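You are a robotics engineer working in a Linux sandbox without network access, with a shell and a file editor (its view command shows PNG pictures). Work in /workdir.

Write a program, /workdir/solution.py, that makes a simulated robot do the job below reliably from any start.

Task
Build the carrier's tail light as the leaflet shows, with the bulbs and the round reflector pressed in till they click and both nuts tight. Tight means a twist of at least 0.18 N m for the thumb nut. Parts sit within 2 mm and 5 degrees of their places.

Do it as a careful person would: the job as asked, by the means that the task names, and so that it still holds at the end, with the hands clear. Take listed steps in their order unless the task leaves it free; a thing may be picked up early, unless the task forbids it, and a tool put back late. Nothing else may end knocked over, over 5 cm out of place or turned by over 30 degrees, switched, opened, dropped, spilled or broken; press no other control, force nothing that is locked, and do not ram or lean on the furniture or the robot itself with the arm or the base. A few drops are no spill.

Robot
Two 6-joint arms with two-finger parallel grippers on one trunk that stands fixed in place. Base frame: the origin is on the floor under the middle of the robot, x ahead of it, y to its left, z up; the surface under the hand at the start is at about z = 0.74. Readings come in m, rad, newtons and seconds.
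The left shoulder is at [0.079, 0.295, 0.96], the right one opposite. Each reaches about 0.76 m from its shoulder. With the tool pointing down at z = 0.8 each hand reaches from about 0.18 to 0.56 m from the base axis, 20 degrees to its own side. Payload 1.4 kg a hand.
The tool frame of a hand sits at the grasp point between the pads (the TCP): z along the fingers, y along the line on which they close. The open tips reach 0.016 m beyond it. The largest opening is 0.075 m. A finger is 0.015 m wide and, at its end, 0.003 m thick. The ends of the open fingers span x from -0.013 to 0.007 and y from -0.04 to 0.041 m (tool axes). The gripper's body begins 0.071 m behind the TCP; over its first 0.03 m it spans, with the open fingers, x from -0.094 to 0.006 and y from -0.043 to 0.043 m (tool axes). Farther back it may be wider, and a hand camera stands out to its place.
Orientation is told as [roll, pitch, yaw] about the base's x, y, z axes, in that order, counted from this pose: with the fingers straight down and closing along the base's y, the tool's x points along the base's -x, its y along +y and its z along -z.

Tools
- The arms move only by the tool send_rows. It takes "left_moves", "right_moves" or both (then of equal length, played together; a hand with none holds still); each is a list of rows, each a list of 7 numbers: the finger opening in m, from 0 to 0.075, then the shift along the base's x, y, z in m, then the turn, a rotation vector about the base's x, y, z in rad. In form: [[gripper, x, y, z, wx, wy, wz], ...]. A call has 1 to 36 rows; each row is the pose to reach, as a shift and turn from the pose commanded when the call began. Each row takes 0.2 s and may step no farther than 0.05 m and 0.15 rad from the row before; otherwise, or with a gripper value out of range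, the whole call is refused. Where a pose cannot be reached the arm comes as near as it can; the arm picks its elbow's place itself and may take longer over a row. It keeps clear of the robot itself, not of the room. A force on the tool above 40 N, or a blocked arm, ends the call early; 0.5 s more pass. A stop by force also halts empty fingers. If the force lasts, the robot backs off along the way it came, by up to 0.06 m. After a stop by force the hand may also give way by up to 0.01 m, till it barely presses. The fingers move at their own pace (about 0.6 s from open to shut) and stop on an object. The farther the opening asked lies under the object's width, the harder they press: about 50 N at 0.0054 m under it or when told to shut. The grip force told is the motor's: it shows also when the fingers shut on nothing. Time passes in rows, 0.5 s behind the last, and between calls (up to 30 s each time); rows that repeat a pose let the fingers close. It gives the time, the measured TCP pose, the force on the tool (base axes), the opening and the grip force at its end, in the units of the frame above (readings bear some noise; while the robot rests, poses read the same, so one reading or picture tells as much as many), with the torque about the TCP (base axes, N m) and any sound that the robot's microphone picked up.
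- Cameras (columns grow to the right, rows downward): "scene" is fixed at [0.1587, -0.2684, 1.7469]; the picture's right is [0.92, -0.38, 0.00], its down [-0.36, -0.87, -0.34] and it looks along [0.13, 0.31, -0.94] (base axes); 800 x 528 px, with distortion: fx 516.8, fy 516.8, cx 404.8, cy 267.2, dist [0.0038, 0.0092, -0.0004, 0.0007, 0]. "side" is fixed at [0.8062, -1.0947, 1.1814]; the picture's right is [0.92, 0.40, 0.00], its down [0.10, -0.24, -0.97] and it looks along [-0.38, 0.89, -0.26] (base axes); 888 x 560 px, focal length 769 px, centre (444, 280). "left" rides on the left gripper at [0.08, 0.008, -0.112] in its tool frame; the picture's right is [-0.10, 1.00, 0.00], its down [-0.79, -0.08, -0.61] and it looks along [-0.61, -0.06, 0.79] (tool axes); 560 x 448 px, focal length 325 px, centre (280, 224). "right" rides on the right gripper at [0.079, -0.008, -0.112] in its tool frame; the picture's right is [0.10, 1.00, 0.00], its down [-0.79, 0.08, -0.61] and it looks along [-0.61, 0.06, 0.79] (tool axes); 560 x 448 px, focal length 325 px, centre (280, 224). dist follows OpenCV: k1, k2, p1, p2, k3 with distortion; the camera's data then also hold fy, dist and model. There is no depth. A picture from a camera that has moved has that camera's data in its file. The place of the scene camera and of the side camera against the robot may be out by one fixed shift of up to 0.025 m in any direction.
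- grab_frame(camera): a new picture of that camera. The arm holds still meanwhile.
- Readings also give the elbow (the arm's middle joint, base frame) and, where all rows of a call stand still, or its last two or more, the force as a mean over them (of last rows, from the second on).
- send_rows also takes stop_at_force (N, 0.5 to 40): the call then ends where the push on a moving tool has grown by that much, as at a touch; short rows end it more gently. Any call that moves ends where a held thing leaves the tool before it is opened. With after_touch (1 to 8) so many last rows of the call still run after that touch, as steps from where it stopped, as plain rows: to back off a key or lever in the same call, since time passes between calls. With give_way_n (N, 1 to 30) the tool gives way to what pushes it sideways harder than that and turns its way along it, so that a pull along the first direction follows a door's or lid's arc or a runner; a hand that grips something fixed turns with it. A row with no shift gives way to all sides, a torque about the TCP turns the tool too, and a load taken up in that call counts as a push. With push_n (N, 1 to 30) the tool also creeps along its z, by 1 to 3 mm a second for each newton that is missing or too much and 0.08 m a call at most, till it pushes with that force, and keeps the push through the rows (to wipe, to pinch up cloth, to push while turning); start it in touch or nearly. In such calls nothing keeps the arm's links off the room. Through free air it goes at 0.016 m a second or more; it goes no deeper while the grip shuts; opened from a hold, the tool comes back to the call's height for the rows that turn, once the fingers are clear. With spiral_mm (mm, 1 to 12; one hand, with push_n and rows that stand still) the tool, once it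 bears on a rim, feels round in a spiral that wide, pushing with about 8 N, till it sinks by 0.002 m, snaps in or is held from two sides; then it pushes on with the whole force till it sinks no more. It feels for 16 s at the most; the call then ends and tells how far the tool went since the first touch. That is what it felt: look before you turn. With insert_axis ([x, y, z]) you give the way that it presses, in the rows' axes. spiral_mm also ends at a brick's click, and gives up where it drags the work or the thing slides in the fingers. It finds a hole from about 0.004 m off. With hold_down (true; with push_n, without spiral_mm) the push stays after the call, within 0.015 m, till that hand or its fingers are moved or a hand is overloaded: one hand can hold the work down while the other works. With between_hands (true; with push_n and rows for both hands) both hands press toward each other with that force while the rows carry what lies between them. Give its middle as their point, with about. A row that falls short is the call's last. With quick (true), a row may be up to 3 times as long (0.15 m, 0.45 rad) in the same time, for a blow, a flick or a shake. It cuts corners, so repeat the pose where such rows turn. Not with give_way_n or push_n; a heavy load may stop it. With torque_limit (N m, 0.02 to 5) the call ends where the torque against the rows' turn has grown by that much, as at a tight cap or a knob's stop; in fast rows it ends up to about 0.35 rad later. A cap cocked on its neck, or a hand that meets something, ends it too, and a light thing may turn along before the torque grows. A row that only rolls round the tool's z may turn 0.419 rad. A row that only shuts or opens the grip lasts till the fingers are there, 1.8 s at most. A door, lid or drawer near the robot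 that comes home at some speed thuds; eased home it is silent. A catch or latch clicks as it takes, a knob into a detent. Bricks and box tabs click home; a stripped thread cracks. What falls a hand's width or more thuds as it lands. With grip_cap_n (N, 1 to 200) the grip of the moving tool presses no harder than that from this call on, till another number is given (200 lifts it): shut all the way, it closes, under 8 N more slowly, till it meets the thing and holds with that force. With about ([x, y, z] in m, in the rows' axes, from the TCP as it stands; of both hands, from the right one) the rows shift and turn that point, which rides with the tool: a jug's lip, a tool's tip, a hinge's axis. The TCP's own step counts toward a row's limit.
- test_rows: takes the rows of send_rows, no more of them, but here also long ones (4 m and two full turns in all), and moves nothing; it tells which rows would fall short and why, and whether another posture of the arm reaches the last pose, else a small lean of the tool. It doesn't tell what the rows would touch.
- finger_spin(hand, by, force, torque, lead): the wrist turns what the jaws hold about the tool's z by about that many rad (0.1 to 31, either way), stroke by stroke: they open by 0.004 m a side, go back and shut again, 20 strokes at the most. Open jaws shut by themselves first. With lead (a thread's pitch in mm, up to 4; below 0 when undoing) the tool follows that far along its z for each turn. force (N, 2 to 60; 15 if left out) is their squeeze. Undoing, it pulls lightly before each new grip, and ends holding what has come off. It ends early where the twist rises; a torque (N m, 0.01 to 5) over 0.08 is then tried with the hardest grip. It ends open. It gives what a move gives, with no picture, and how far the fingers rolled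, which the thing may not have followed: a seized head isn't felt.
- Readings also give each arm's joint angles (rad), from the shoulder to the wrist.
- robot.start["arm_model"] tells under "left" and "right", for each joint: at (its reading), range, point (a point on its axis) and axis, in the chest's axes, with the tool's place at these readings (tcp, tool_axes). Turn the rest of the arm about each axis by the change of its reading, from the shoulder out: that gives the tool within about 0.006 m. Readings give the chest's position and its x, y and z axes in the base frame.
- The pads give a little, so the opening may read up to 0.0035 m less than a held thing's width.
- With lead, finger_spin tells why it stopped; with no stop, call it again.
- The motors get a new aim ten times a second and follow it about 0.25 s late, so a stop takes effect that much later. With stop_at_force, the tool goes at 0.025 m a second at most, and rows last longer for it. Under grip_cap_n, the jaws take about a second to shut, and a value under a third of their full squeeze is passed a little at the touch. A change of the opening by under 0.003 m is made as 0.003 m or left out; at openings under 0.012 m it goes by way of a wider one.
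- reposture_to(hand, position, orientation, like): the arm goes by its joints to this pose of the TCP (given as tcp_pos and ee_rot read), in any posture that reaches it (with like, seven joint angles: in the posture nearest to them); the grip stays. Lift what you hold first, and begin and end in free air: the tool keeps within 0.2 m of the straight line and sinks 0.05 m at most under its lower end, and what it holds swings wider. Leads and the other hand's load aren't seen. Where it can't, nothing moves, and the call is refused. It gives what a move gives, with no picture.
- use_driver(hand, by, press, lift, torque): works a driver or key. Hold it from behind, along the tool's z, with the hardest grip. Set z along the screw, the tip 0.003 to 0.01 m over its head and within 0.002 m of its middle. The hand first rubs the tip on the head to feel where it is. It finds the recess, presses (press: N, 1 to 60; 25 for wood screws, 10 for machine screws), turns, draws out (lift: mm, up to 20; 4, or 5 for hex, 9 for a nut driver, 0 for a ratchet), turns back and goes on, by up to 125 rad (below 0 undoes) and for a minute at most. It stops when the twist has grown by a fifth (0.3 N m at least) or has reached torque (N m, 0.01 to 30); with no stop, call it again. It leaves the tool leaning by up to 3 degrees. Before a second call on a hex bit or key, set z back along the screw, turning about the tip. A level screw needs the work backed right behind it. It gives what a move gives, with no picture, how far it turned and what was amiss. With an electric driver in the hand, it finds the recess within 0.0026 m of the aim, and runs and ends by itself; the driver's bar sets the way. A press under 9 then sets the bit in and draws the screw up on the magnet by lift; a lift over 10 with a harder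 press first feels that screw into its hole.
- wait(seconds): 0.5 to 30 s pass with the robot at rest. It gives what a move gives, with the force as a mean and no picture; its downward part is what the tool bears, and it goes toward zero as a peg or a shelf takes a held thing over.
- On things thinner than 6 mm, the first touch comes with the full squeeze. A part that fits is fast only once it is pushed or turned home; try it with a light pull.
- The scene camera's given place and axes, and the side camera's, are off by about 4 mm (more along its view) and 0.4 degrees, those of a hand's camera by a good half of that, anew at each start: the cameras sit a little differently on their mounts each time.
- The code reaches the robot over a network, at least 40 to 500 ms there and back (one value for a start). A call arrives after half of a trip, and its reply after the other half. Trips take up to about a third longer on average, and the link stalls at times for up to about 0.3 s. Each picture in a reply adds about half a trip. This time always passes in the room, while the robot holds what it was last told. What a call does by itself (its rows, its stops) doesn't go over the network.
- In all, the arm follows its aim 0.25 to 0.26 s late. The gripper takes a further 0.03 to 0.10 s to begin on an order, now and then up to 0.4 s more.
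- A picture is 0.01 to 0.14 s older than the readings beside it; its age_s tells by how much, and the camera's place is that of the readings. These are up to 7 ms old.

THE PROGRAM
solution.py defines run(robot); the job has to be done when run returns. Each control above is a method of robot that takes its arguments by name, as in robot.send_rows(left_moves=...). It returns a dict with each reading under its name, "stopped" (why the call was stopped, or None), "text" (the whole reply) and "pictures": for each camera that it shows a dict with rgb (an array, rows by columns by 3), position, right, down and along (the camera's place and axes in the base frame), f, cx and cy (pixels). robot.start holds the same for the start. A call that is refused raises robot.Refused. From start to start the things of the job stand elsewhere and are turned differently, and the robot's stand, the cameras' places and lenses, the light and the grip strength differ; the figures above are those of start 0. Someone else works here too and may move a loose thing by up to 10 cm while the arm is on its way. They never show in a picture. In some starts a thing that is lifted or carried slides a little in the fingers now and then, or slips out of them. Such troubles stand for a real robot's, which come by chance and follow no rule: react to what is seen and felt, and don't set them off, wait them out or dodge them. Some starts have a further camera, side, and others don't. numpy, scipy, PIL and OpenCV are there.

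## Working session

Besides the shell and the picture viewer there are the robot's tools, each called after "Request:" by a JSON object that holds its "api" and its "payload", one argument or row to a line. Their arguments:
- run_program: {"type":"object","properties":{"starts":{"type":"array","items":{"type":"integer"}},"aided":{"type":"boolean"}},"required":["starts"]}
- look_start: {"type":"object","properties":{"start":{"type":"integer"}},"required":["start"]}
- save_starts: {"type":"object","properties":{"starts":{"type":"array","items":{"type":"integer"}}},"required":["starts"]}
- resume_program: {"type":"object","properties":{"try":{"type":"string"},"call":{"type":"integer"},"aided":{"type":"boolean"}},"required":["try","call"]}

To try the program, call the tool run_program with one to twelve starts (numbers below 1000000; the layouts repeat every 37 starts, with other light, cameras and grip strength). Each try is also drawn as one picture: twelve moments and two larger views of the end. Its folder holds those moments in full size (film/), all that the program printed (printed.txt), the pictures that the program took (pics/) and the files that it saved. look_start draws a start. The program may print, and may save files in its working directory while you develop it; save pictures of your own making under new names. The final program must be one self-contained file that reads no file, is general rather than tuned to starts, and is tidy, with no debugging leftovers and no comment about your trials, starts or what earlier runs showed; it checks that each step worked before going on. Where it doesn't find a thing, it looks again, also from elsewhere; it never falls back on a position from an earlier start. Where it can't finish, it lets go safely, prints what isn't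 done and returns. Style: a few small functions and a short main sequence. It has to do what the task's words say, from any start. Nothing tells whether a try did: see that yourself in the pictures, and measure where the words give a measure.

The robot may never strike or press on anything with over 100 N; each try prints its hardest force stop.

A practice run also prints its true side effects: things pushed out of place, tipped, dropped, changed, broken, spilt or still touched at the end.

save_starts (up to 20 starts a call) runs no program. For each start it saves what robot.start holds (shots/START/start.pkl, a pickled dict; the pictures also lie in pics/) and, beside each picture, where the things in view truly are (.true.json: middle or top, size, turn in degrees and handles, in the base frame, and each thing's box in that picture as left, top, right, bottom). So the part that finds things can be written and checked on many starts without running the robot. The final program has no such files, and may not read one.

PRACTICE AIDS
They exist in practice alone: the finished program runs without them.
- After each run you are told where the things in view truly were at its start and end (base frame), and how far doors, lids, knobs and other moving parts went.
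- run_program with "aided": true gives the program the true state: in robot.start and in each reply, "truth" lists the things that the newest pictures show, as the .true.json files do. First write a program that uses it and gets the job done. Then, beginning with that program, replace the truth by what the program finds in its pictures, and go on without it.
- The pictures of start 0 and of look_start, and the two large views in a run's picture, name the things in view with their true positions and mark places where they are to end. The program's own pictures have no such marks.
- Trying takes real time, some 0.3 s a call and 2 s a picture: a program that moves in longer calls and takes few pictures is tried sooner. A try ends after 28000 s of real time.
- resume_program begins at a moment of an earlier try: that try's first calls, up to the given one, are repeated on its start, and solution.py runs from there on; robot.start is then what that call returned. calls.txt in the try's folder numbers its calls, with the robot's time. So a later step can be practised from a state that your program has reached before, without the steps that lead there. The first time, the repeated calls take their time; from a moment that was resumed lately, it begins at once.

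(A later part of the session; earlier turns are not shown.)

```bash
cd /workdir && cat src/i_job.py dev/log.py dev/x.py dev/hard.py
```

```text
from h_skills import *


# ------------------------------------------------------------------ the job

def leaflet_seats():
    """The seats that are to be filled, in the leaflet's order."""
    steps = [('cup', ['chrome'] * 5), ('bulb', ['white'] * 5), ('lens', ['orange', 'red', 'red', 'white', 'red']),
             ('bezel', ['']), ('nut', ['brass'] * 2), ('reflector', ['red'])]
    return [Part(kind, shift(place), colour, seated=True) for kind, colours in steps
            for place, colour in zip(SEATS[kind], colours)]


def seats_for(part, seats):
    return [seat for seat in seats if (seat.kind, seat.colour) == (part.kind, part.colour)]


def sits_in(part, seat):
    """Whether the part is in the seat, though it may not be pressed or screwed home yet."""
    misses = part.marks[:, None] - seat.marks + part.shape.height * (part.axis - Z)
    aside, above = np.array({'cup': (1.7, 3.5), 'bezel': (8, 5)}.get(part.kind, (3, 3.5))) * MM
    return (norm(misses[..., :2]).min(1).max() < aside and angle(part.axis, Z) < 8 * DEG
            and misses[..., 2].max() < ENTRIES[part.kind][2] * MM + above)


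def next_part(bench, seats):
    """The part to go on with: one that has just reached a seat, or else the easiest to take."""
    def loose():
        return [part for part in bench.parts if not part.seated and seats_for(part, seats)]

    def effort(part):
        taking = -10 if part.near_seat else min(picking(bench, part)[0].min(), 10)
        return taking + 3 * (1 - part.axis[2]) + 4 * part.mishaps

    if not loose():
        bench.find_missing()
    if not loose():
        bench.parts += [replace(seat, seated=False) for seat in seats]  # it may have dropped into its place
    return min(loose(), key=effort)


def move_on(bench, part, seats):
    """Brings the part to a seat or nearer to one; where others hem it in, one of those is moved first."""
    way, other = plan(bench, part, seats_for(part, seats)), in_the_way(bench, part)
    if other and bench.examine(other):
        way, part = min((way, part), (plan(bench, other, seats_for(other, seats)), other), key=lambda option: option[0].cost)
    if np.isinf(way.cost):
        raise Trouble(f'the {part.kind} is out of reach')
    take(bench, part, way)
    (insert if way.goal.seated else set_down)(bench, way.goal)


def advance(bench, part, seats):
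    """Looks how the part lies and does what it needs next. Gives its seat if it is now fast in one."""
    if not bench.examine(part):
        bench.parts.remove(part)
        return bench.find_missing(part.middle)
    seat = next((seat for seat in seats_for(part, seats) if sits_in(part, seat)), None)
    if not seat:
        return move_on(bench, part, seats)
    if part.kind == 'nut':
        screw_down(bench, part, seat)
    elif part.kind in ('bulb', 'reflector') and not clicked(bench):
        press_home(bench, part)
    part.pose, part.seated = seat.pose, True
    return seat


def free_hand(bench):
    """After a mishap: puts down what the hand still holds, or looks for what it has lost, and lifts it clear."""
    arm, lost = bench.arm, None
    width = arm.grip(0) if bench.held else arm.read('grip_width')
    among_things = bench.clearance(arm.tool()[None], hand_balls(width))[0] < 12 * MM
    if bench.held and width < (bench.grasp.width - 6 * MM if among_things else 4 * MM):
        lost, bench.held = bench.holding(), None
    if not bench.held and not arm.opening and width > 4 * MM:
        arm.grip(width + 2 * GAP)
    if among_things and arm.freedom(arm.solve(shift([HOVER * Z]) @ arm.tool()))[0] > 0:
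        arm.slide(HOVER * Z, 0.3)
    if bench.held:
        in_hand(bench, 2, 3)
        put_aside(bench)
    if lost:
        bench.find_missing(lost.middle)


def recheck(bench, kind, todo):
    """Puts the seats of this kind back on the list."""
    for part in bench.parts:
        if part.seated and part.kind == kind:
            todo.insert(0, replace(part))
            part.seated = False


def build(bench, todo):
    """Fills the seats step by step and strikes them off the list, for as long as that gets on."""
    upset, rounds, fewest = False, 0, len(todo)
    while todo and rounds < 25:
        part, seats = None, [seat for seat in todo if seat.kind == todo[0].kind]
        try:
            if upset:
                free_hand(bench)
            part, upset = next_part(bench, seats), False
            if seat := advance(bench, part, seats):
                todo.remove(seat)
                bench.snags = []
        except Exception as trouble:
            print(f'trying again: {trouble}')
            upset, bench.snags = True, [*bench.snags, bench.arm.tool()][-4:] if part and part.mishaps else []
            for item in filter(None, (part, bench.held)):
                item.mishaps += 1
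            if bench.held and bench.held.kind == 'bezel':
                recheck(bench, 'lens', todo)
        rounds, fewest = (0, len(todo)) if len(todo) < fewest else (rounds + 1, fewest)


def withdraw(bench):
    """Leaves nothing in the hands, and the hands clear of the work."""
    try:
        free_hand(bench)
    except Exception:
        if bench.held:
            touch_down(bench, bench.holding().marks * [1, 1, 0] + BOARD * Z)
            let_go(bench)
    bench.use(None)


def run(robot):
    bench, todo = Bench(robot), leaflet_seats()
    try:
        bench.start()
        bench.find_missing()
        build(bench, todo)
        withdraw(bench)
    except Exception as trouble:
        print(f'stopping: {trouble}')
    print('not done: ' + ', '.join(seat.kind for seat in todo) if todo else 'the tail light is built')
import os, pickle, re, time, traceback, sys
np.set_printoptions(precision=1, suppress=True, linewidth=200)
os.makedirs('views', exist_ok=True); os.makedirs('ck', exist_ok=True)
TRACE = open('trace.txt', 'w', buffering=1)
CALLS = [0]; TRUTH = [None]; ORIGIN = [None]; LAGS = open('lags.txt', 'w', buffering=1)
def tr(*a): print(*a, file=TRACE)
def mm(v): return '[' + ' '.join('%.1f' % (1e3 * x) for x in v) + ']'
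def ps(p): return '%s%s ax(%.1f %.1f)' % (p.kind, mm(p.pose[:3, 3]), *np.arcsin(p.axis[:2]) / DEG)
class Counted:
    def __init__(s, robot): s.r, s.start, s.Refused, s.bench = robot, robot.start, robot.Refused, None
    def __getattr__(s, name):
        def call(**kw):
            reply = getattr(s.r, name)(**kw); CALLS[0] += 1
            if reply.get('truth'): TRUTH[0] = reply['truth']
            if name != 'grab_frame' and 'clock' in reply:
                h = kw.get('hand') or ('left' if 'left_moves' in kw else 'right' if 'right_moves' in kw else s.bench.arm.name if s.bench and s.bench.arm else 'right')
                rows = kw.get(h + '_moves', [])
                opts = {k: (v if isinstance(v, (str, bool)) else np.round(v, 2).tolist()) for k, v in kw.items() if not k.endswith('_moves')}
                extra = [l for l in reply['text'].split('\n') if not re.match(r'(clock|left_|right_|chest|truth|\w+ joints allow)', l)]
                tr(' #%d %.0fs %s %s n%d %s %s tcp%s F%s T%.2f w%.1f/%.0f' % (CALLS[0], reply['clock'], name[:6], h[0], len(rows), mm(rows[-1][1:4]) if rows else '', opts or '', mm(reply[h + '_tcp_pos']), np.array(reply[h + '_contact_force']), reply[h + '_ft_torque'][2], 1e3 * reply[h + '_grip_width'], reply[h + '_gripper_force']), re.sub(r'the force on the tool changed by as much as was asked; the commanded pose now lies[^|]*', 'TOUCH ', ' | '.join(extra))[:400])
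            return reply
        return call
_look = Arm.look
def look_logged(self, solids, held=None):
    prior = self.tool() @ self.camera()
    v = _look(self, solids, held)
    v.number = CALLS[0]
    pickle.dump(dict(png=cv2.imencode('.jpg', v.rgb, [1, 97])[1], open=cv2.imencode('.png', v.open)[1], f=v.f, centre=v.centre, pose=v.pose, tool=v.tool, located=v.located, arm=self.name, q=self.q, errors=self.errors, width=float(self.read('grip_width')), held=held and (held.kind, held.pose), prior=prior, clock=self.reply['clock'], truth=TRUTH[0], solids=solids,
        parts=[(p.kind, p.pose, p.colour, p.seated) for p in self.robot.bench.parts]), open('views/%d.pkl' % v.number, 'wb'))
    tr(' #%d look %s' % (v.number, self.name[0]), 'ok' if v.located else 'UNLOCATED', 'tool', mm(v.tool[:3, 3]), 'corr', mm((v.tool - prior @ inverse(self.camera()))[:3, 3]), 'n', len(getattr(v, 'found', ())), '%.2f' % (np.sum(getattr(v, 'found', 0)) / max(1, len(getattr(v, 'found', ())))))
    return v
Arm.look = look_logged
class Keep(pickle.Pickler):
    def persistent_id(s, o): return 'robot' if isinstance(o, Counted) else None
def checkpoint(bench, label='', **extra):
    Keep(open('ck/%d.pkl' % CALLS[0], 'wb')).dump((CALLS[0], plain(bench), dict(extra, origin=ORIGIN[0]))); tr('CHECKPOINT', CALLS[0], label, 'cpu %.0f' % time.process_time())
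def plain(b):
    P = lambda p: p and (p.kind, p.pose, p.colour, p.seated, p.mishaps)
    arms = [{k: v for k, v in vars(a).items() if k != 'robot'} for a in b.arms]
    for a in arms: a['reply'] = {k: v for k, v in a['reply'].items() if k != 'pictures'}
    return dict(arms=arms, arm=b.arm and b.arms.index(b.arm), held=P(b.held), parts=[P(p) for p in b.parts], room=b.room, grasp=b.grasp and (b.grasp.width, b.grasp.tool))
def open_bench(robot, resume=None):
    robot = Counted(robot)
    if not resume:
        ORIGIN[0] = next((np.array(t['centre']) * [1, 1, 0] - [.097, 0, 0] for t in robot.start.get('truth', []) if t['name'] == 'lens bezel'), np.zeros(3))
        robot.bench = Bench(robot); return robot.bench
    CALLS[0], d, extra = pickle.load(open(resume, 'rb'))
    b = robot.bench = Bench.__new__(Bench); b.robot = robot; b.arms = []
    for a in d['arms']:
        arm = Arm.__new__(Arm); vars(arm).update(a, robot=robot); b.arms.append(arm); arm.aim = a.get('aim', a['q'] + a.get('lag', 0))
    b.arm = None if d['arm'] is None else b.arms[d['arm']]
    b.held = d['held'] and Part(*d['held']); b.parts = [Part(*p) for p in d['parts']]; b.room = d['room']; b.grasp = d.get('grasp') and Plan(0, b.arm, None, *d['grasp'], None); b.snags = []; b.extra = extra; ORIGIN[0] = extra.get('origin', np.array([.373, .02, 0]))
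    return b
def true_near(b, point, kind=''):
    o = ORIGIN[0]
    T = [dict(t, at=np.array(t['centre']) - o) for t in TRUTH[0] or []]
    return ['%s%s t%d z%s' % (t['name'].split()[-1], mm(t['at']), t['tilt'], t['foot_top_z']) for t in T if norm(t['at'] - point) < .035 and t['name'].endswith(kind)]
_send = Arm.send
def send_logged(self, path, **o):
    q0, a0 = self.q, self.aim; r = _send(self, path, **o)
    print(CALLS[0], self.side, len(path), sys._getframe(1).f_code.co_name, sys._getframe(2).f_code.co_name, *np.r_[q0, a0, self.aim, self.q].round(5), file=LAGS); return r
Arm.send = send_logged
import builtins
def print(*a, **k):
    builtins.print(*a, **k)
    if 'file' not in k:
        tr('PRINT', *a)
        if sys.exc_info()[0] not in (None, Trouble, TimeUp): tr('BUG', traceback.format_exc())
def after(b, part):
    v = b.look(); q = fit_part(part, [v], doubt_of(1, 2), b.solids(part)); tr('   after', ps(q), 'belief %.2f' % belief(q, [v], b.solids(part))[0], true_near(b, part.middle, part.kind))
def off_truth(w):
    d = min([norm(np.array(t['centre']) - ORIGIN[0] - w.middle) for t in TRUTH[0] or [] if t['name'].endswith(w.kind)] or [0])
    return 'OFF %.1f' % (1e3 * d) if d > 2.7 * MM else ''
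_in_hand = in_hand
def in_hand(b, *a):
    old = b.held.middle; v = _in_hand(b, *a); w = b.held.at(v.tool @ b.held.pose)
    tr('   in hand', ps(b.held), 'moved', mm(b.held.middle - old), 'belief %.2f' % likeness(w, [v], solids=b.solids())[0][0], off_truth(w), 'mid', mm(w.middle), 'tilt %.0f' % (angle(w.axis, Z) / DEG), true_near(b, w.middle, w.kind))
    if CHEAT and off_truth(w):
        c = min([np.array(t['centre']) - ORIGIN[0] for t in TRUTH[0] if t['name'].endswith(w.kind)], key=lambda c: norm(c - w.middle))
        if norm(c - w.middle) < .015: b.held.pose = inverse(v.tool) @ shift(c - w.middle) @ w.pose
    return v
CHEAT = False
_approach = Arm.approach
def approach_logged(self, p, t):
    r = _approach(self, p, t); tr('   approached', mm(t[0]), 'miss', *map(mm, carry(self.tool(), p) - t)); return r
Arm.approach = approach_logged
_touch_down = touch_down
def touch_down(b, t):
    before = b.holding().marks - t; r = _touch_down(b, t); tr('   touched down from', *map(mm, before), 'miss', *map(mm, b.holding().marks - t), 'BLOCKED' if r > 3 * MM else ''); return r
_plan = plan
def plan(b, p, s):
    w = _plan(b, p, s); tr('PLAN', ps(p), p.colour, '->', ps(w.goal), w.arm.name, 'cost %.1f lean %.0f width %.0f' % (w.cost, np.arctan2(w.hold[0, 2], -w.hold[2, 2]) / DEG, 1e3 * w.width), 'tool z', w.tool[:3, 2].round(2).tolist()); return w
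_identify = identify; LAST = [None]
def identify(*a, **k):
    LAST[0] = _identify(*a, **k); return LAST[0]
_examine = Bench.examine
def examine_logged(b, part):
    old = part.middle; r = _examine(b, part); s, p = LAST[0]
    tr('   examined' if r else '   EXAMINE FAILED', p.kind, p.colour, mm(p.middle), 'tilt %.0f' % (angle(p.axis, Z) / DEG), 'belief %.2f' % s, 'moved %.1f' % (1e3 * norm(p.middle - old)), true_near(b, old, part.kind)); return r
Bench.examine = examine_logged
_likeness = likeness
def likeness(*a, **k):
    r = _likeness(*a, **k)
    if sys._getframe(1).f_code.co_name == 'take': tr('   hover belief %s %.2f' % (a[0].kind, r[0][0]), mm(a[0].middle))
    return r
_find_missing = Bench.find_missing
def find_missing_logged(b, near=None):
    old = list(b.parts); tr('FIND', near is not None and mm(near)); _find_missing(b, near)
    tr('FOUND', *['%s%s' % (p.kind, mm(p.middle)) for p in b.parts if p not in old][:3], 'missing', [s for s in KIT if b.missing(*s)])
Bench.find_missing = find_missing_logged
_next_part = next_part
def next_part(b, seats):
    checkpoint(b, seats[0].kind + str(len(seats)))
    if time.time() - T0 > LIMIT: raise TimeUp
    return _next_part(b, seats)
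class TimeUp(BaseException): pass
T0, LIMIT = time.time(), 5000
_insert = insert
def insert(b, seat):
    n = CALLS[0]; _insert(b, seat); tr('   inserted', seat.kind, 'calls', CALLS[0] - n)
_slide = Arm.slide
def slide_logged(self, step, *a):
    _slide(self, step, *a); f = sys._getframe(1)
    if f.f_code.co_name == 'insert': l = f.f_locals; tr('   step', mm(step[2:]), 'to mouth', *map(mm, l['bench'].holding().marks - l['places'] - l['mouth']))
Arm.slide = slide_logged
_tighten = tighten
def tighten(*a):
    r = _tighten(*a); tr('   TWIST %.2f' % r); return r
_init = Bench.__init__
def init_logged(b, robot):
    _init(b, robot); robot.bench = b
Bench.__init__ = init_logged
_run = run
def run(robot):
    robot = Counted(robot)
    ORIGIN[0] = next((np.array(t['centre']) * [1, 1, 0] - [.097, 0, 0] for t in robot.start.get('truth', []) if t['name'] == 'lens bezel'), np.zeros(3))
    try: _run(robot)
    except TimeUp: print('time up')
    import resource; tr('END calls', CALLS[0], 'cpu %.0f real %.0f' % (time.process_time(), time.time() - T0), 'MB', resource.getrusage(0).ru_maxrss // 1024)
def resume(robot, path, kinds=None):
    b = open_bench(robot, path)
    todo = [s for s in leaflet_seats() if (not kinds or s.kind in kinds) and not any(p.seated and p.kind == s.kind and norm(p.middle - s.middle) < .01 for p in b.parts)]
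    try: build(b, todo); withdraw(b)
    except TimeUp: print('time up')
    tr('END', [s.kind for s in todo])
LIMIT = 1500
def run(robot):
    b = open_bench(robot); b.start(); b.find_missing(); S = leaflet_seats()
    hard = sorted([(picking(b, p)[0].min(), k, p) for k, p in enumerate(b.parts)], key=lambda o: -o[0])
    tr('HARD', [('%.1f' % c, ps(p)) for c, _, p in hard[:6]])
    for c, _, part in hard[:4]:
        if c < 1.6 or part not in b.parts: continue
        sort, upset = (part.kind, part.colour), False
        others = [p for p in b.parts if p is not part and (p.kind, p.colour) == sort]
        for attempt in range(6):
            if time.time() - T0 > LIMIT: return print('time up')
            checkpoint(b, part.kind)
            try:
                if upset: free_hand(b)
                upset = False
                mine = [p for p in b.parts if (p.kind, p.colour) == sort and all(norm(p.middle - o.middle) > .01 for o in others)]
                if not mine: print('lost', sort); break
                part = mine[0]
                if not b.examine(part):
                    b.parts.remove(part); b.find_missing(part.middle); continue
                if plan(b, part, seats_for(part, S)).goal.seated: print('now easy', ps(part), 'after', attempt); break
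                move_on(b, part, S)
            except Exception as trouble:
                print(f'trying again: {trouble}')
                upset, b.snags = True, [*b.snags, b.arm.tool()][-4:] if part.mishaps else []
                for item in filter(None, (part, b.held)): item.mishaps += 1
    withdraw(b)
    tr('END calls', CALLS[0], 'cpu %.0f real %.0f' % (time.process_time(), time.time() - T0))
```

```bash
cd /workdir && cat src/a_geometry.py src/b_models.py
```

```text
import itertools
from copy import copy
from dataclasses import dataclass, field, replace
from functools import cached_property, lru_cache

import cv2
import numpy as np
from scipy import ndimage
from scipy.spatial.transform import Rotation

MM, DEG = 1e-3, np.pi / 180
X, Y, Z = np.eye(3)


# ------------------------------------------------------------------ poses

def norm(v):
    return np.linalg.norm(v, axis=-1)


def unit(v):
    return v / np.maximum(norm(v), 1e-12)[..., None]


def dot(a, b):
    return (a * b).sum(-1)


def angle(a, b):
    return np.arccos(np.clip(dot(a, b), -1, 1))


def shift(v):
    v = np.asarray(v, float)
    pose = np.tile(np.eye(4), v.shape[:-1] + (1, 1))
    pose[..., :3, 3] = v
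    return pose


def turn(axis, by=1.0):
    v = np.multiply.outer(by, axis)
    pose = shift(0 * v)
    pose[..., :3, :3] = Rotation.from_rotvec(v.reshape(-1, 3)).as_matrix().reshape(*v.shape, 3)
    return pose


def frame(origin, axis, toward=X + 0.01 * Y):
    """The pose at origin with its z along axis and its x on the side of toward."""
    y = unit(np.cross(axis, toward + 1e-9 * Y))
    pose = shift(origin)
    pose[:3, :3] = np.c_[np.cross(y, axis), y, axis]
    return pose


def carry(pose, points):
    return points @ np.swapaxes(pose[..., :3, :3], -1, -2) + pose[..., None, :3, 3]


def nudge(pose, step):
    """The pose shifted by step[:3] and turned about its own origin by step[3:]."""
    return shift(pose[:3, 3] + step[:3]) @ turn(step[3:]) @ shift(-pose[:3, 3]) @ pose


def between(a, b):
    """The step that nudges pose a to pose b."""
    return np.r_[b[:3, 3] - a[:3, 3], Rotation.from_matrix(b[:3, :3] @ a[:3, :3].T).as_rotvec()]


inverse = np.linalg.inv
DOWN = turn(Y, np.pi)


# ------------------------------------------------------------------ arm kinematics
# Joints: heading, upper arm's elevation, elbow bend, wrist bend, side swing, roll.

SIDES = {'left': 1, 'right': -1}
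SHOULDER = np.array([0.06, 0.3, 0.96])
STEP, UPPER, FORE, DROP = 0.02, 0.264, 0.2522, 0.074
WRIST = np.array([-0.0439, 0, -0.1662])
JOINT_AXES = np.array([Z, -Y, Y, -Y, X, Z])
JOINT_MIN = np.array([-2.0, -0.45, 0.12, -0.17, -1.5, -2.05])
JOINT_MAX = np.array([2.0, 2.6, 2.75, 2.8, 1.5, 2.05])
# The robot keeps each hand, taken as these balls (x, y, z, radius), clear of its trunk and of that arm.
HAND_BULK = np.array([(x, side * y, z, radius) for side in (1, -1) for x, y, z, radius in (
    (-1, 38, 4, 17), (-15, 37, -43, 35), (-11, 41, -63, 35), (-76, 46, -67, 30), (-44, 10, -170, 54), (78, 6, -130, 31))]) * MM
TRUNK_CORNER, ARM_RADIUS = np.array([0.152, 0.426, 0.855]), 0.038


def links(q, side):
    """The poses of the six links and, last, of the tool."""
    offsets = [SHOULDER * [1, side, 1], STEP * X, UPPER * X, FORE * X, -DROP * Z, 0 * Z]
    local = np.moveaxis(shift(offsets) @ turn(JOINT_AXES * q[..., None]), -3, 0)
    return np.array(list(itertools.accumulate([*local, DOWN @ shift(-WRIST)], np.matmul)))


def joints(tool, side):
    """The joint angles for tool poses; the elbow's bend is zero for those out of reach."""
    x, y, z = (tool[..., :3, k] for k in range(3))
    wrist = tool[..., :3, 3] + tool[..., :3, :3] @ WRIST - SHOULDER * [1, side, 1]
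    heading = np.arctan2(wrist[..., 1], wrist[..., 0])
    c, s = np.cos(heading), np.sin(heading)
    lean = np.arctan2(c * z[..., 0] + s * z[..., 1], -z[..., 2])
    swing = np.arcsin(np.clip(c * z[..., 1] - s * z[..., 0], -1, 1))
    ahead = np.stack([np.cos(lean) * c, np.cos(lean) * s, np.sin(lean)], -1)
    roll = np.arctan2(-dot(y, ahead), -dot(x, ahead))
    out = norm(wrist[..., :2]) - STEP - DROP * np.sin(lean)
    up = wrist[..., 2] + DROP * np.cos(lean)
    bend = np.arccos(np.clip((out ** 2 + up ** 2 - UPPER ** 2 - FORE ** 2) / (2 * UPPER * FORE), -1, 1))
    rise = np.arctan2(up, out) + np.arctan2(FORE * np.sin(bend), UPPER + FORE * np.cos(bend))
    return np.stack([heading, rise, bend, lean - rise + bend, swing, roll], -1)


def body_gap(q, side):
    """How far the hand is from the robot's trunk, shoulder and upper arm."""
    poses = links(q, side)
    points, (column, shoulder, elbow) = carry(poses[6], HAND_BULK[:, :3]), poses[:3, ..., None, :3, 3]
    gaps = norm(np.maximum(points * [1, side, 1] - TRUNK_CORNER, 0))
    for start, run in ((column, -0.16 * Z), (shoulder, elbow - shoulder)):
        along = np.clip(dot(points - start, run) / dot(run, run), 0, 1)
        gaps = np.minimum(gaps, norm(points - start - along[..., None] * run) - ARM_RADIUS)
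    return (gaps - HAND_BULK[:, 3]).min(-1)
from a_geometry import *


# ------------------------------------------------------------------ what the things look like
# All places are in the board's frame: the origin lies on the floor under the middle of the
# housing, x points across the housing toward the leaflet, y along it to the left.

TABLE, BOARD, HOUSING = 0.740, 0.749, 0.7626
BOARD_X, BOARD_Y = (-0.1923, 0.1361), 0.3292
SOCKETS = 0.056 * np.arange(2, -3, -1)
STUDS, THREAD_PITCH = (0.168, -0.168), 0.001
SOCKET_TOP, STUD_TOP, TAB_TOP, TAB_X = 0.7804, 0.787, 0.7635, -0.057
RACKS = ((0.027, 3), (-0.028, 2))
RACK_Y, RACK_PITCH, RACK_TOP = -0.268, 0.042, 0.759
# Where the foot of each kind of part is when it is home, from left to right.
SEATS = {'cup': [(0, y, 0.769) for y in SOCKETS], 'bulb': [(0, y, 0.769) for y in SOCKETS],
         'lens': [(0, y, 0.763) for y in SOCKETS], 'bezel': [(0, 0, 0.766)], 'nut': [(0, y, 0.775) for y in STUDS],
         'reflector': [(TAB_X, 0, 0.756)]}
BEZEL_REST = np.array([0.097, 0, 0.759])


def line_edge(a, b, outward, rounding, face):
    """Edge points, one a row: place, direction, the side face's normal, the rounding radius and,
    where the side face differs in shade from the top, its height."""
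    a, b = np.array(a), np.array(b)
    count = max(2, int(norm(b - a) / (5 * MM)))
    points = a + np.outer(np.arange(count) + 0.5, b - a) / count - rounding * (outward + Z)
    return np.c_[points, np.tile([*unit(b - a), *outward, rounding, face], (count, 1))]


def ring_edge(x, y, z, radius, face=0.0):
    """The top edge of a boss or, with a radius below zero, of a hole."""
    count = int(8 + abs(radius) / MM)
    around = (np.arange(count) + 0.5) * 2 * np.pi / count
    out = np.c_[np.cos(around), np.sin(around), 0 * around]
    return np.c_[[x, y, z] + radius * out, np.cross(Z, out), out, 0 * around, 0 * around + face]


def box_edges(x0, x1, y0, y1, z, face=0.0, rounding=0.0, corner=2 * MM):
    sides = [((x, y0 + corner, z), (x, y1 - corner, z), normal) for x, normal in ((x0, -X), (x1, X))]
    sides += [((x0 + corner, y, z), (x1 - corner, y, z), normal) for y, normal in ((y0, -Y), (y1, Y))]
    return np.vstack([line_edge(*side, rounding, face) for side in sides])


def block(x0, x1, y0, y1, top):
    """An upright solid as a row: middle, half sizes, turn, rounding radius, top, slope of the top."""
    return [(x0 + x1) / 2, (y0 + y1) / 2, (x1 - x0) / 2, (y1 - y0) / 2, 0, 0, top, 0]


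def post(x, y, radius, top):
    return [x, y, 0, 0, 0, radius, top, 0]


def fixture():
    """The edges and the solids of the board with the housing in its cleats."""
    boxes = [(*BOARD_X, -BOARD_Y, BOARD_Y, BOARD)]
    boxes += [(x - 0.0142, x + 0.0142, RACK_Y - half, RACK_Y + half, RACK_TOP)
              for x, holes in RACKS for half in [holes * RACK_PITCH / 2 - 0.0037]]
    for side in (1, -1):
        boxes += [(*sorted([0.034 * s, 0.0425 * s]), *sorted([0.0841 * side, 0.1575 * side]), 0.7536)
                  for s in (1, -1)]
        boxes += [(-0.0193, 0.0193, *sorted([0.187 * side, 0.1957 * side]), 0.7536)]
    housing, tab = (-0.033, 0.033, -0.186, 0.186, HOUSING), (-0.079, -0.028, -0.025, 0.025, 0.755)
    posts = [(0, y, SOCKET_TOP, 0.011) for y in SOCKETS] + [(0, y, STUD_TOP, 0.002) for y in STUDS]
    posts += [(TAB_X, 0, TAB_TOP, 0.0107), (-0.093, -0.27, 0.758, 0.01)]
    posts += [(0.0901 - 0.072 * (k // 2), 0.302 - 0.068 * (k % 2), 0.7505, 0.0104) for k in range(5)]
    holes = [(0, y, SOCKET_TOP, -0.0077) for y in SOCKETS] + [(TAB_X, 0, TAB_TOP, -0.0045)]
    holes += [(x, RACK_Y + RACK_PITCH * (k - (n - 1) / 2), RACK_TOP, -0.0077) for x, n in RACKS for k in range(n)]
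    edges = [box_edges(*box, face=box[4] - BOARD or BOARD - TABLE) for box in boxes]
    edges += [box_edges(-0.1907, -0.1773, -0.055, 0.055, BOARD, face=1)]
    edges += [box_edges(*housing, 0, 3 * MM, 6 * MM), box_edges(*tab, 0, 2 * MM, 4 * MM)]
    edges += [ring_edge(x, y, z, r, face=z - BOARD + 4 * MM) for x, y, z, r in posts + holes]
    rails = [(0.0685, 0.1245, y - 0.0035, y + 0.0035, BEZEL_REST[2]) for y in (0.085, -0.085)]
    solids = [block(*box) for box in boxes + rails + [housing, tab]] + [post(x, y, max(r, 5 * MM), z) for x, y, z, r in posts]
    return np.vstack(edges), np.array(solids)


FIXTURE_EDGES, FIXTURE_SOLIDS = fixture()
# The table, and the space that the tray of cloths and the folded shirt take beside the board.
FURNITURE = [block(-2, 2, -2, 2, TABLE), block(0.028, 0.32, 0.367, 0.8, 0.782), block(0.06, 0.3, 0.41, 0.8, 0.88),
             block(0.025, 0.38, -0.8, -0.367, 0.772)]


def silhouette(edges, eye):
    """Those edge points that show as one clear line, with their directions."""
    sight = unit(eye - edges[:, :3])
    facing = dot(sight, edges[:, 6:9])
    clear = (facing < 0) | (facing * edges[:, 10] > 0.008 * norm(eye - edges[:, :3]))
    edges, sight = edges[clear], sight[clear]
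    out = unit(np.cross(edges[:, 3:6], sight))
    out *= np.sign(dot(out, edges[:, 6:9] + Z))[:, None]
    return edges[:, :3] + out * edges[:, 9:10], edges[:, 3:6]


def distance(points, solids):
    """From each point to each solid; below zero inside."""
    x, y, half_x, half_y, yaw, radius, top, slope = solids.T.astype(np.float32)
    points = points[..., None, :].astype(np.float32)
    dx, dy, c, s = points[..., 0] - x, points[..., 1] - y, np.cos(yaw), np.sin(yaw)
    u, v = abs(c * dx + s * dy) - half_x, abs(c * dy - s * dx) - half_y
    beside = np.sqrt(np.maximum(u, 0) ** 2 + np.maximum(v, 0) ** 2) + np.minimum(np.maximum(u, v), 0) - radius
    above = (points[..., 2] - top - slope * (c * dx + s * dy)) / np.sqrt(1 + slope ** 2)
    return np.where((beside > 0) & (above > 0), np.sqrt(beside ** 2 + above ** 2), np.maximum(beside, above))


def hidden(points, eye, solids):
    """Whether a solid stands between the eye and each point."""
    steps = np.r_[2, 4, 7, 11, 16, 23, 31, 40, 52, 66, 85:400:25] * MM
    rays = points[:, None] + steps[:, None] * unit(eye - points)[:, None]
    inside = (rays[..., 2] < solids[:, 6].max(initial=0)) & (steps < norm(eye - points)[:, None])
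    inside[inside] = (distance(rays[inside], solids) < -0.3 * MM).any(1)
    return inside.any(1)


def ground(points):
    on_board = (BOARD_X[0] < points[..., 0]) & (points[..., 0] < BOARD_X[1]) & (abs(points[..., 1]) < BOARD_Y)
    return np.where(on_board, BOARD, TABLE)


class Shape:
    """A turned part. Its section runs from the foot round the outside to the top, as
    (radius, height) in mm, with a third number where the corner shows as a line."""

    def __init__(self, *section):
        self.section = np.array([corner[:2] for corner in section]) * MM
        self.marked = [len(corner) > 2 for corner in section]
        self.radius, self.height = self.section.max(0)
        self.inside = np.zeros((400, 400), np.uint8)
        cv2.fillPoly(self.inside, [np.round(self.section * 4000).astype(np.int32) + [0, 1]], 1)

    @lru_cache(maxsize=None)
    def outline(self, degrees):
        """The points and directions of its lines, seen from the x side, so far off its axis."""
        eye = self.height / 2 * Z + 0.2 * (np.sin(degrees * DEG) * X + np.cos(degrees * DEG) * Z)
        runs = np.roll(self.section, -1, 0) - self.section
        normals = unit(runs[:, ::-1] * [1, -1])
        points, directions, sources = [], [], []
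        for k, (r, z) in enumerate(self.section):
            ring = ring_edge(0, 0, z, r)
            before, after = (dot(eye - ring[:, :3], n[0] * ring[:, 6:9] + n[1] * Z) > 0 for n in normals[[k - 1, k]])
            convex = normals[k - 1] @ runs[k] < 0
            shows = (r > 0) & ((convex & (before != after)) | (self.marked[k] & before & after))
            points += [*ring[shows, :3]]
            directions += [*ring[shows, 3:6]]
            cosine = (r - normals[k, 1] * (eye[2] - z) / max(normals[k, 0], 1e-9)) / max(eye[0], 1e-9)
            if normals[k, 0] > 0 and abs(cosine) < 1:
                count = int(norm(runs[k]) / (3 * MM) + 0.5)
                for side, i in itertools.product((1, -1), range(count)):
                    plane = np.array([[cosine, side * np.sqrt(1 - cosine ** 2), 0], Z])
                    points.append((self.section[k] + runs[k] * (i + 0.5) / count) @ plane)
                    directions.append(unit(runs[k]) @ plane)
            sources += [k] * (len(points) - len(sources))
        points, directions = np.array(points), np.array(directions)
        rays = points[:, None] + np.arange(1, 60, 0.7)[:, None] * MM * unit(eye - points)[:, None]
        cells = np.clip(np.stack([rays[..., 2] * 4000 + 1.5, norm(rays[..., :2]) * 4000 + 1.5]), 0, 399).astype(int)
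        seen = self.inside[cells[0], cells[1]].sum(1) < 3
        points, directions, sources = points[seen], directions[seen], np.array(sources)[seen]
        sight = unit(points - eye)
        normals = unit(np.cross(directions, sight))
        gaps = 0.2 * (sight[:, None] - sight)
        alike = (norm(gaps) < 3 * MM) & (abs(dot(gaps, normals)) < 1.2 * MM) & (abs(normals @ normals.T) > 0.9)
        single = ~(alike & (sources[:, None] < sources)).any(1)
        return points[single], directions[single]


SHAPES = {
    'cup': Shape((11.6, 0, 1), (14.3, 0, 1), (14.3, 7, 1), (18.1, 15, 1), (18.1, 22, 1), (16, 22, 1), (16, 15), (11.8, 7)),
    'bulb': Shape((0, 0), (6.3, 0), (7.2, 1), (7.2, 15, 1), (9.3, 16), (9.3, 29), (7.6, 33), (4, 35.2), (0, 36)),
    'lens': Shape((21, 0, 1), (26.4, 0), (26.4, 2.7, 1), (23.6, 2.7), (22.5, 46.5, 1), (0, 48), (0, 45), (21, 45)),
    'nut': Shape((3.3, 0, 1), (7, 0, 1), (7, 8, 1), (12.2, 8, 1), (12.2, 19, 1), (3, 19, 1)),
    'reflector': Shape((0, 0), (4, 0), (4, 8), (20, 8), (20, 17, 1), (17.5, 17, 1), (0, 18)),
}


class Bezel:
    """The flat frame; its own x runs across it and its origin is in the middle of its underside."""
    width, length, height, radius = 0.058, 0.3666, 0.009, 0.185
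    edges = np.vstack([box_edges(-width / 2, width / 2, -length / 2, length / 2, height, height, corner=12 * MM)]
                      + [ring_edge(0, y, 0.009, -0.0242, 0.009) for y in SOCKETS]
                      + [ring_edge(0, y, 0.009, -0.0033, 0.009) for y in STUDS])


class Leaflet:
    """The leaning sheet; its origin is in the middle of its foot."""
    width, length, height, radius = 0.15, 0.42, 0.258, 0.25
    edges = box_edges(0, 0.298, -0.21, 0.21, 0, face=1)
    edges[:, :9] = (edges[:, :9].reshape(-1, 3) @ turn(Y, -60 * DEG)[:3, :3].T).reshape(-1, 9)


SHAPES.update(bezel=Bezel(), leaflet=Leaflet())


@dataclass(eq=False)
class Part:
    kind: str
    pose: np.ndarray
    colour: str = ''
    seated: bool = False
    mishaps: int = 0

    @property
    def shape(self):
        return SHAPES[self.kind]

    @property
    def axis(self):
        return self.pose[:3, 2]

    @property
    def middle(self):
        return self.pose[:3, 3] + self.axis * self.shape.height / 2

    @property
    def marks(self):
        """The points of its foot that have to come over their places."""
        return carry(self.pose, np.outer([1, -1], SOCKETS[0] * Y) if self.kind == 'bezel' else 0 * X)

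    @property
    def near_seat(self):
        return norm((self.pose[:3, 3] - SEATS[self.kind])[:, :2]).min() < 0.015

    def at(self, pose):
        return replace(self, pose=pose)

    def lines(self, eye):
        if self.kind in ('bezel', 'leaflet'):
            pose = self.pose
            points, directions = silhouette(self.shape.edges, carry(inverse(pose), eye)[0])
        else:
            pose = frame(self.pose[:3, 3], self.axis, eye - self.middle)
            points, directions = self.shape.outline(2 * round(angle(unit(eye - self.middle), self.axis) / DEG / 2))
        return carry(pose, points), directions @ pose[:3, :3].T

    def balls(self):
        """Points on its skin, as balls of no size."""
        if self.kind == 'bezel':
            points = self.shape.edges[::6, :3] * [1, 1, 0]
        else:
            rims = self.shape.section[cv2.convexHull(self.shape.section.astype(np.float32), returnPoints=False)[:, 0]]
            points = np.vstack([ring_edge(0, 0, z, r)[::3, :3] for r, z in rims if r])
        return np.c_[carry(self.pose, points), np.zeros(len(points))]

    def solid(self):
        shape, (x, y, z) = self.shape, self.middle
        yaw = np.arctan2(*self.pose[1::-1, 0])
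        if self.kind == 'bezel':
            return [x, y, shape.width / 2, shape.length / 2, yaw, 0, z + shape.height / 2, 0]
        if self.kind == 'leaflet':
            x, y, _ = carry(self.pose, shape.width / 2 * X)[0]
            return [x, y, shape.width / 2, shape.length / 2, yaw, 0, z, shape.height / shape.width]
        flat = norm(self.axis[:2])
        top = self.pose[2, 3] + (shape.section @ [flat, self.axis[2]]).max()
        length = max(flat * shape.height / 2 - 0.4 * flat * shape.radius, 0)
        return [x, y, length, 0, np.arctan2(*self.axis[1::-1]), shape.radius, top, 0]


# The finger by its height along the tool: z, x of its back edge, thickness (mm).
FINGER = np.array([(16, -6, 3), (11, -11, 3.7), (5, -17, 5), (-3, -24, 7), (-10, -30, 9), (-17, -36, 11), (-25, -43, 13),
                   (-33, -50, 15.5), (-40, -56, 18), (-45, -66, 20), (-50, -77, 22), (-56, -88, 24), (-71, -94, 27)]) * MM
BODY_POINTS = np.array(list(itertools.product(np.linspace(-94, 6, 4), np.linspace(-43, 43, 5), (-71, -101)))) * MM


def finger_points(opening, side):
    return np.array([(x, side * (opening / 2 + share * thick), z) for z, back, thick in FINGER
                     for x, share in ((back, 0), (back, 0.5), (back, 1), (back / 2, 1), (7 * MM, 0), (7 * MM, 1))])


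def hand_balls(opening):
    """The hand as balls (x, y, z, radius) in the tool's frame."""
    skin = np.vstack([finger_points(opening, 1), finger_points(opening, -1), BODY_POINTS])
    camera = [(88, y, -123, 17) for y in (-8, 8)] + [(x, 0, -124, 10) for x in (15, 35, 55)]
    wrist = [(-44, 0, -125, 34), (-44, 0, -170, 45), (-80, 0, -175, 40), (-44, 0, -215, 45)]
    return np.vstack([np.c_[skin, np.zeros(len(skin))], np.array(camera + wrist) * MM])
```

```bash
cd /workdir && cat src/d_finding.py; cat tt.sh f.sh sm.sh
```

```text
from c_vision import *


# ------------------------------------------------------------------ finding the loose parts

# The tilts (degrees) at which each kind of part can rest, on the flat or across the board's edge.
RESTS = {'cup': (0, 24, 72, 180), 'bulb': (0, 90), 'lens': (0, 14, 93, 180), 'nut': (0, 60, 90, 180),
         'reflector': (0, 25, 180), 'bezel': (-30, -12, 0, 12, 30)}
BEZEL_LEVELS = (BOARD, BEZEL_REST[2], SEATS['lens'][0][2] + SHAPES['lens'].height)
# Kind and colour in the order of the search: their number, and the circles (height, radius) that they show.
KIT = {('bezel', ''): (1, []),
       ('lens', 'red'): (3, [(48, 22.5)]), ('lens', 'orange'): (1, [(48, 22.5)]), ('lens', 'white'): (1, [(48, 22.5)]),
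       ('reflector', 'red'): (1, [(17, 19)]), ('nut', 'brass'): (2, [(17, 12)]),
       ('bulb', 'white'): (5, [(10, 9.7), (27, 9.7)]), ('cup', 'chrome'): (5, [(22, 17), (14, 14)])}


def ramp(value, low, high):
    return np.clip((value - low) / (high - low), 0, 1)


@lru_cache(maxsize=20)
def colour_cue(view, colour, radius):
    """For each pixel, how much it looks like part of a thing of this colour and size, from 0 to 1."""
    red, green, blue = np.moveaxis(view.smooth.astype(np.float32) + 5, -1, 0)
    redness, yellowness = 1 - green / red, 1 - blue / green
    if colour == 'red':
        return ramp(redness, 0.55, 0.65)
    if colour == 'orange':
        return ramp(yellowness, 0.5, 0.65) * ramp(redness, 0.2, 0.3) * ramp(redness, 0.7, 0.6)
    if colour == 'brass':
        return ramp(yellowness - redness, 0.12, 0.25) * ramp(redness, 0.45, 0.35) * ramp(redness, -0.12, -0.04)
    if colour == 'white':
        width = np.ones(int(3 * radius * view.f / max(view.eye[2] - BOARD, 0.12)), np.uint8)
        around = cv2.morphologyEx(np.where(view.open, blue, 260), cv2.MORPH_OPEN, np.outer(width, width))
        return ramp(blue / around, 1.07, 1.27) * ramp(yellowness, 0.22, 0.15)
    return ramp(redness, 0.55, 0.45)


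def resting(kind, place, tilt, heading):
    """The part with its middle over the place and its lowest point as high as the place."""
    shape, pose = SHAPES[kind], turn(Z, heading) @ turn(Y, tilt)
    if kind == 'bezel':
        return Part(kind, shift(place + abs(np.sin(tilt)) * shape.width / 2 * Z) @ pose)
    pose[:3, 3] = place - pose[:3, 2] * shape.height / 2
    pose[2, 3] = place[2] + (shape.section @ [np.sin(tilt), -np.cos(tilt)]).max()
    return Part(kind, pose)


def rests(part):
    """The ways in which the part may lie about where it is: in a seat, or on each of the levels there."""
    kind, place = part.kind, part.middle
    yield from (Part(kind, shift(seat)) for seat in SEATS[kind] if norm((place - seat)[:2]) < 0.02)
    under = FIXTURE_SOLIDS[distance(place * [1, 1, 0], FIXTURE_SOLIDS) < 0]
    levels = {*ground(place + ring_edge(0, 0, 0, 12 * MM)[:, :3]), *under[under[:, 2] > 0.01, 6]}
    for level, tilt in itertools.product(BEZEL_LEVELS if kind == 'bezel' else levels, np.array(RESTS[kind]) * DEG):
        if kind == 'bezel':
            headings = np.arctan2(*part.pose[1::-1, 0]) + np.arange(-4, 5) * DEG
        else:
            headings = np.linspace(0, 2 * np.pi, 1 + int(20 * np.sin(tilt) + 0.5), endpoint=False)
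        yield from (resting(kind, np.r_[place[:2], level], tilt, heading) for heading in headings)


def rest_doubt(part):
    """How far a part that was guessed so may be off: hardly in tilt if it stands square."""
    tilt = 1 if abs(part.axis[2]) > 0.995 else 5
    return doubt_of(np.array([3, 3, 0.5 + 0.4 * tilt]), np.array([tilt, tilt, 10]))


def worth(view, points):
    """How good the view is for each of these points; zero where it doesn't show them."""
    sight = view.eye - points
    return view.sees(points) * unit(sight)[..., 2] ** 2 / (norm(sight) + 0.1) ** 2


def best_views(views, place, solids, count=4):
    around = place + 15 * MM * np.array([0 * X, X, -X, Y, -Y])
    worths = [(worth(view, around) * ~hidden(around, view.eye, solids)).mean() for view in views]
    return [views[k] for k in np.argsort(worths)[::-1][:count] if worths[k] > 0.25 * max(worths)]


def likeness(part, views, offsets=np.zeros((1, 3)), solids=None, every=1):
    """How well the part's lines lie along the views' edges if it is shifted by each offset: the mean
    (up to 1), and the sum of what each point has over chance."""
    total, count = 0, 3
    for view in views:
        points, directions = (rows[::every] for rows in part.lines(view.eye))
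        seen = slice(None) if solids is None else ~hidden(points, view.eye, solids)
        pixels, normals = view.project(points[seen], directions[seen])
        moved = pixels[:, None] + view.pixels(part.middle + offsets) - view.pixels(part.middle)
        x, y = np.moveaxis(np.clip(moved + 0.5, 0, np.array(view.open.shape[::-1]) - 1).astype(int), -1, 0)
        total += (view.broad_edges if every > 1 else view.edges)[y, x, direction_index(normals)[:, None]].sum(0) / 100
        count += 0.8 * view.open[y, x].sum(0, dtype=int) + 0.2 * len(pixels)
    return total / count, total - 0.2 * count


def best_shifts(parts, views, offsets):
    """Each part shifted to where it fits the views best; the best first."""
    scores = np.array([likeness(part, views, offsets, every=2)[1] for part in parts])
    return [parts[k].at(shift(offsets[scores[k].argmax()]) @ parts[k].pose) for k in np.argsort(-scores.max(1))]


def colour_share(part, views):
    """How much of the part's coloured end has that colour in the views."""
    size = part.shape
    core = carry(part.pose, np.vstack([ring_edge(0, 0, z * size.height, size.radius / 2)[:, :3] for z in (0.6, 0.85)]))
    shares = [view.sample(colour_cue(view, part.colour, size.radius), view.pixels(core))[view.sees(core)] for view in views]
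    return np.concatenate([[0], *shares]).mean()


def sunk(part):
    """Whether the part would be inside the board or something fixed on it."""
    low = part.middle[2] < 0.772 and part.kind not in ('bezel', 'reflector')
    return low and distance(part.middle, FIXTURE_SOLIDS).min() < 5.5 * MM


def belief(part, views, solids=None):
    """How sure it is that the part lies so, up to 1, and the weight of that evidence."""
    colour = ramp(colour_share(part, views), -0.1, 0.4) if part.colour else 1
    return np.ravel(likeness(part, views, solids=solids)) * colour * (not sunk(part))


def identify(part, views, solids):
    """The belief in, and the pose of, the part as it fits best near where it is thought to be."""
    if part.kind != 'bezel':
        views = best_views(views, part.middle + part.shape.height / 2 * Z, solids)
        solids = solids[distance(part.middle, solids) < 0.09]
    if not views:
        return 0, part
    guesses, steps = [part, *(part.at(rest.pose) for rest in rests(part))], np.arange(-12, 13, 2) * MM
    guesses = [part, *best_shifts(guesses, views, grid(steps, steps, 0))[:6]]
    parts = [fit_part(guess, views, rest_doubt(guess), solids, (4, 3, 2, 2)) for guess in guesses]
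    best = max(parts, key=lambda option: belief(option, views, solids)[1] * (1.3 if option.axis[2] > 0.997 else 1))
    return belief(best, views, solids)[0], best


def promise(kind, colour, places, views, known):
    """For each place, how much the views show a round thing there, of this size and colour and not yet known."""
    around = np.arange(16) * np.pi / 8
    rays, ways = np.c_[np.cos(around), np.sin(around)], np.arange(16) % 8
    circles = np.array(KIT[kind, colour][1]) * MM
    rims, cores, weights = np.zeros((3, len(circles), len(places))) + np.array([0, 0, 0.5])[:, None, None]
    for view in views:
        new = view.open.copy()
        for part in known:
            view.blot(new, part.lines(view.eye)[0], 2)
        cue = cv2.blur(colour_cue(view, colour, SHAPES[kind].radius) * new, (7, 7))
        edges = cv2.GaussianBlur(view.broad_edges.astype(np.float32) * new[..., None], (0, 0), 1.0) / 100
        for k, (height, radius) in enumerate(circles):
            seen = view.sample(new, view.pixels(places + height * Z)) > 0
            points = places[seen] + height * Z
            pixels, weight = view.pixels(points)[:, None], worth(view, points)
            spokes = rays * (radius * view.f / norm(view.eye - points))[:, None, None]
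            x, y = np.moveaxis(np.clip(pixels + spokes + 0.5, 0, np.array(new.shape[::-1]) - 1).astype(int), -1, 0)
            rims[k, seen] += weight * edges[y, x, ways].mean(1)
            cores[k, seen] += weight * view.sample(cue, pixels + spokes[:, ::4] / 2).mean(1)
            weights[k, seen] += weight
    return (np.maximum(rims, 0) * cores / weights ** 2).max(0)


def apart(part, others):
    return all(distance(part.middle, np.array([other.solid()]))[0] > 4 * MM for other in others)


def search(kind, colour, places, views, known, tries):
    """The parts of one kind and colour that may lie at the places, with the belief in each; the surest first."""
    solids = np.array([*FIXTURE_SOLIDS, *(part.solid() for part in known)])
    if kind == 'bezel':
        xs, ys = np.arange(-0.17, 0.24, 0.004), np.arange(-0.14, 0.14, 0.004)
        views = sorted(views, key=lambda view: -worth(view, places[::50]).mean())[:6]
        guesses = [find_flat(kind, views, xs, ys, z, np.arange(-40, 41, 2)) for z in BEZEL_LEVELS]
        return [max((identify(guess, views, solids) for guess in guesses), key=lambda option: option[0])]
    hope, options, found = promise(kind, colour, places, views, known), [], []
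    while len(options) < tries and hope.max() > 0.02:
        place = places[hope.argmax()]
        hope[norm(places - place) < 0.6 * SHAPES[kind].radius + 0.012] = 0
        options.append(identify(replace(resting(kind, place, 0, 0), colour=colour), views, solids))
    for score, part in sorted(options, key=lambda option: -option[0]):
        if score > 0.15 and apart(part, known + [other for _, other in found]):
            found.append((score, part))
    return found


def find_flat(kind, views, xs, ys, z, turns):
    """The leaflet or the bezel, standing at one of these places and turns, fitted to the views."""
    options = []
    for spin in turn(Z, turns * DEG):
        places, score = grid(xs, ys, z), 0
        for view in views:
            points, directions = (rows[::4] for rows in Part(kind, shift(places.mean(0)) @ spin).lines(view.eye))
            ways = direction_index(view.project(points, directions)[1])
            score += sum(view.sample(view.broad_edges[..., k], view.pixels(places + point - places.mean(0))).astype(int)
                         for k, point in zip(ways, points))
        options.append((score.max(), shift(places[score.argmax()]) @ spin))
    guess = Part(kind, max(options, key=lambda option: option[0])[1])
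    return fit_part(guess, views, doubt_of(np.array([5, 5, 1]), np.array([0.3, 0.3, 2])), FIXTURE_SOLIDS)
#!/bin/bash
# tt.sh RUN [width]: trace without the plain calls
grep -v '^ #[0-9]* [0-9]*s \(send_r\|wait\).*/[-0-9]* $' /workdir/runs/$1/trace.txt | grep -v ' look . ok' | cut -c1-${2:-200}
#!/bin/bash
# f.sh RUN from,to [width]: those lines of the trace without the plain calls
sed -n "$2p" /workdir/runs/$1/trace.txt | grep -v '^ #[0-9]* [0-9]*s \(send_r\|wait\).*/[-0-9]* $' | grep -v ' look . ok' | cut -c1-${3:-210}; echo
#!/bin/bash
# sm.sh NNN: the notable events of each try of a batch
for d in /workdir/runs/$1_*; do echo "== $(basename $d) $(grep '^END' $d/trace.txt)"; grep -n 'BUG\|PRINT\|FAILED\|BLOCKED\|OFF \|^FIND \[\|missing \[(\|heard: [^s]\|stopped\|out of reach' $d/trace.txt | grep -v 'nut tightened' | cut -c1-${2:-170} | head -${3:-14}; done
```

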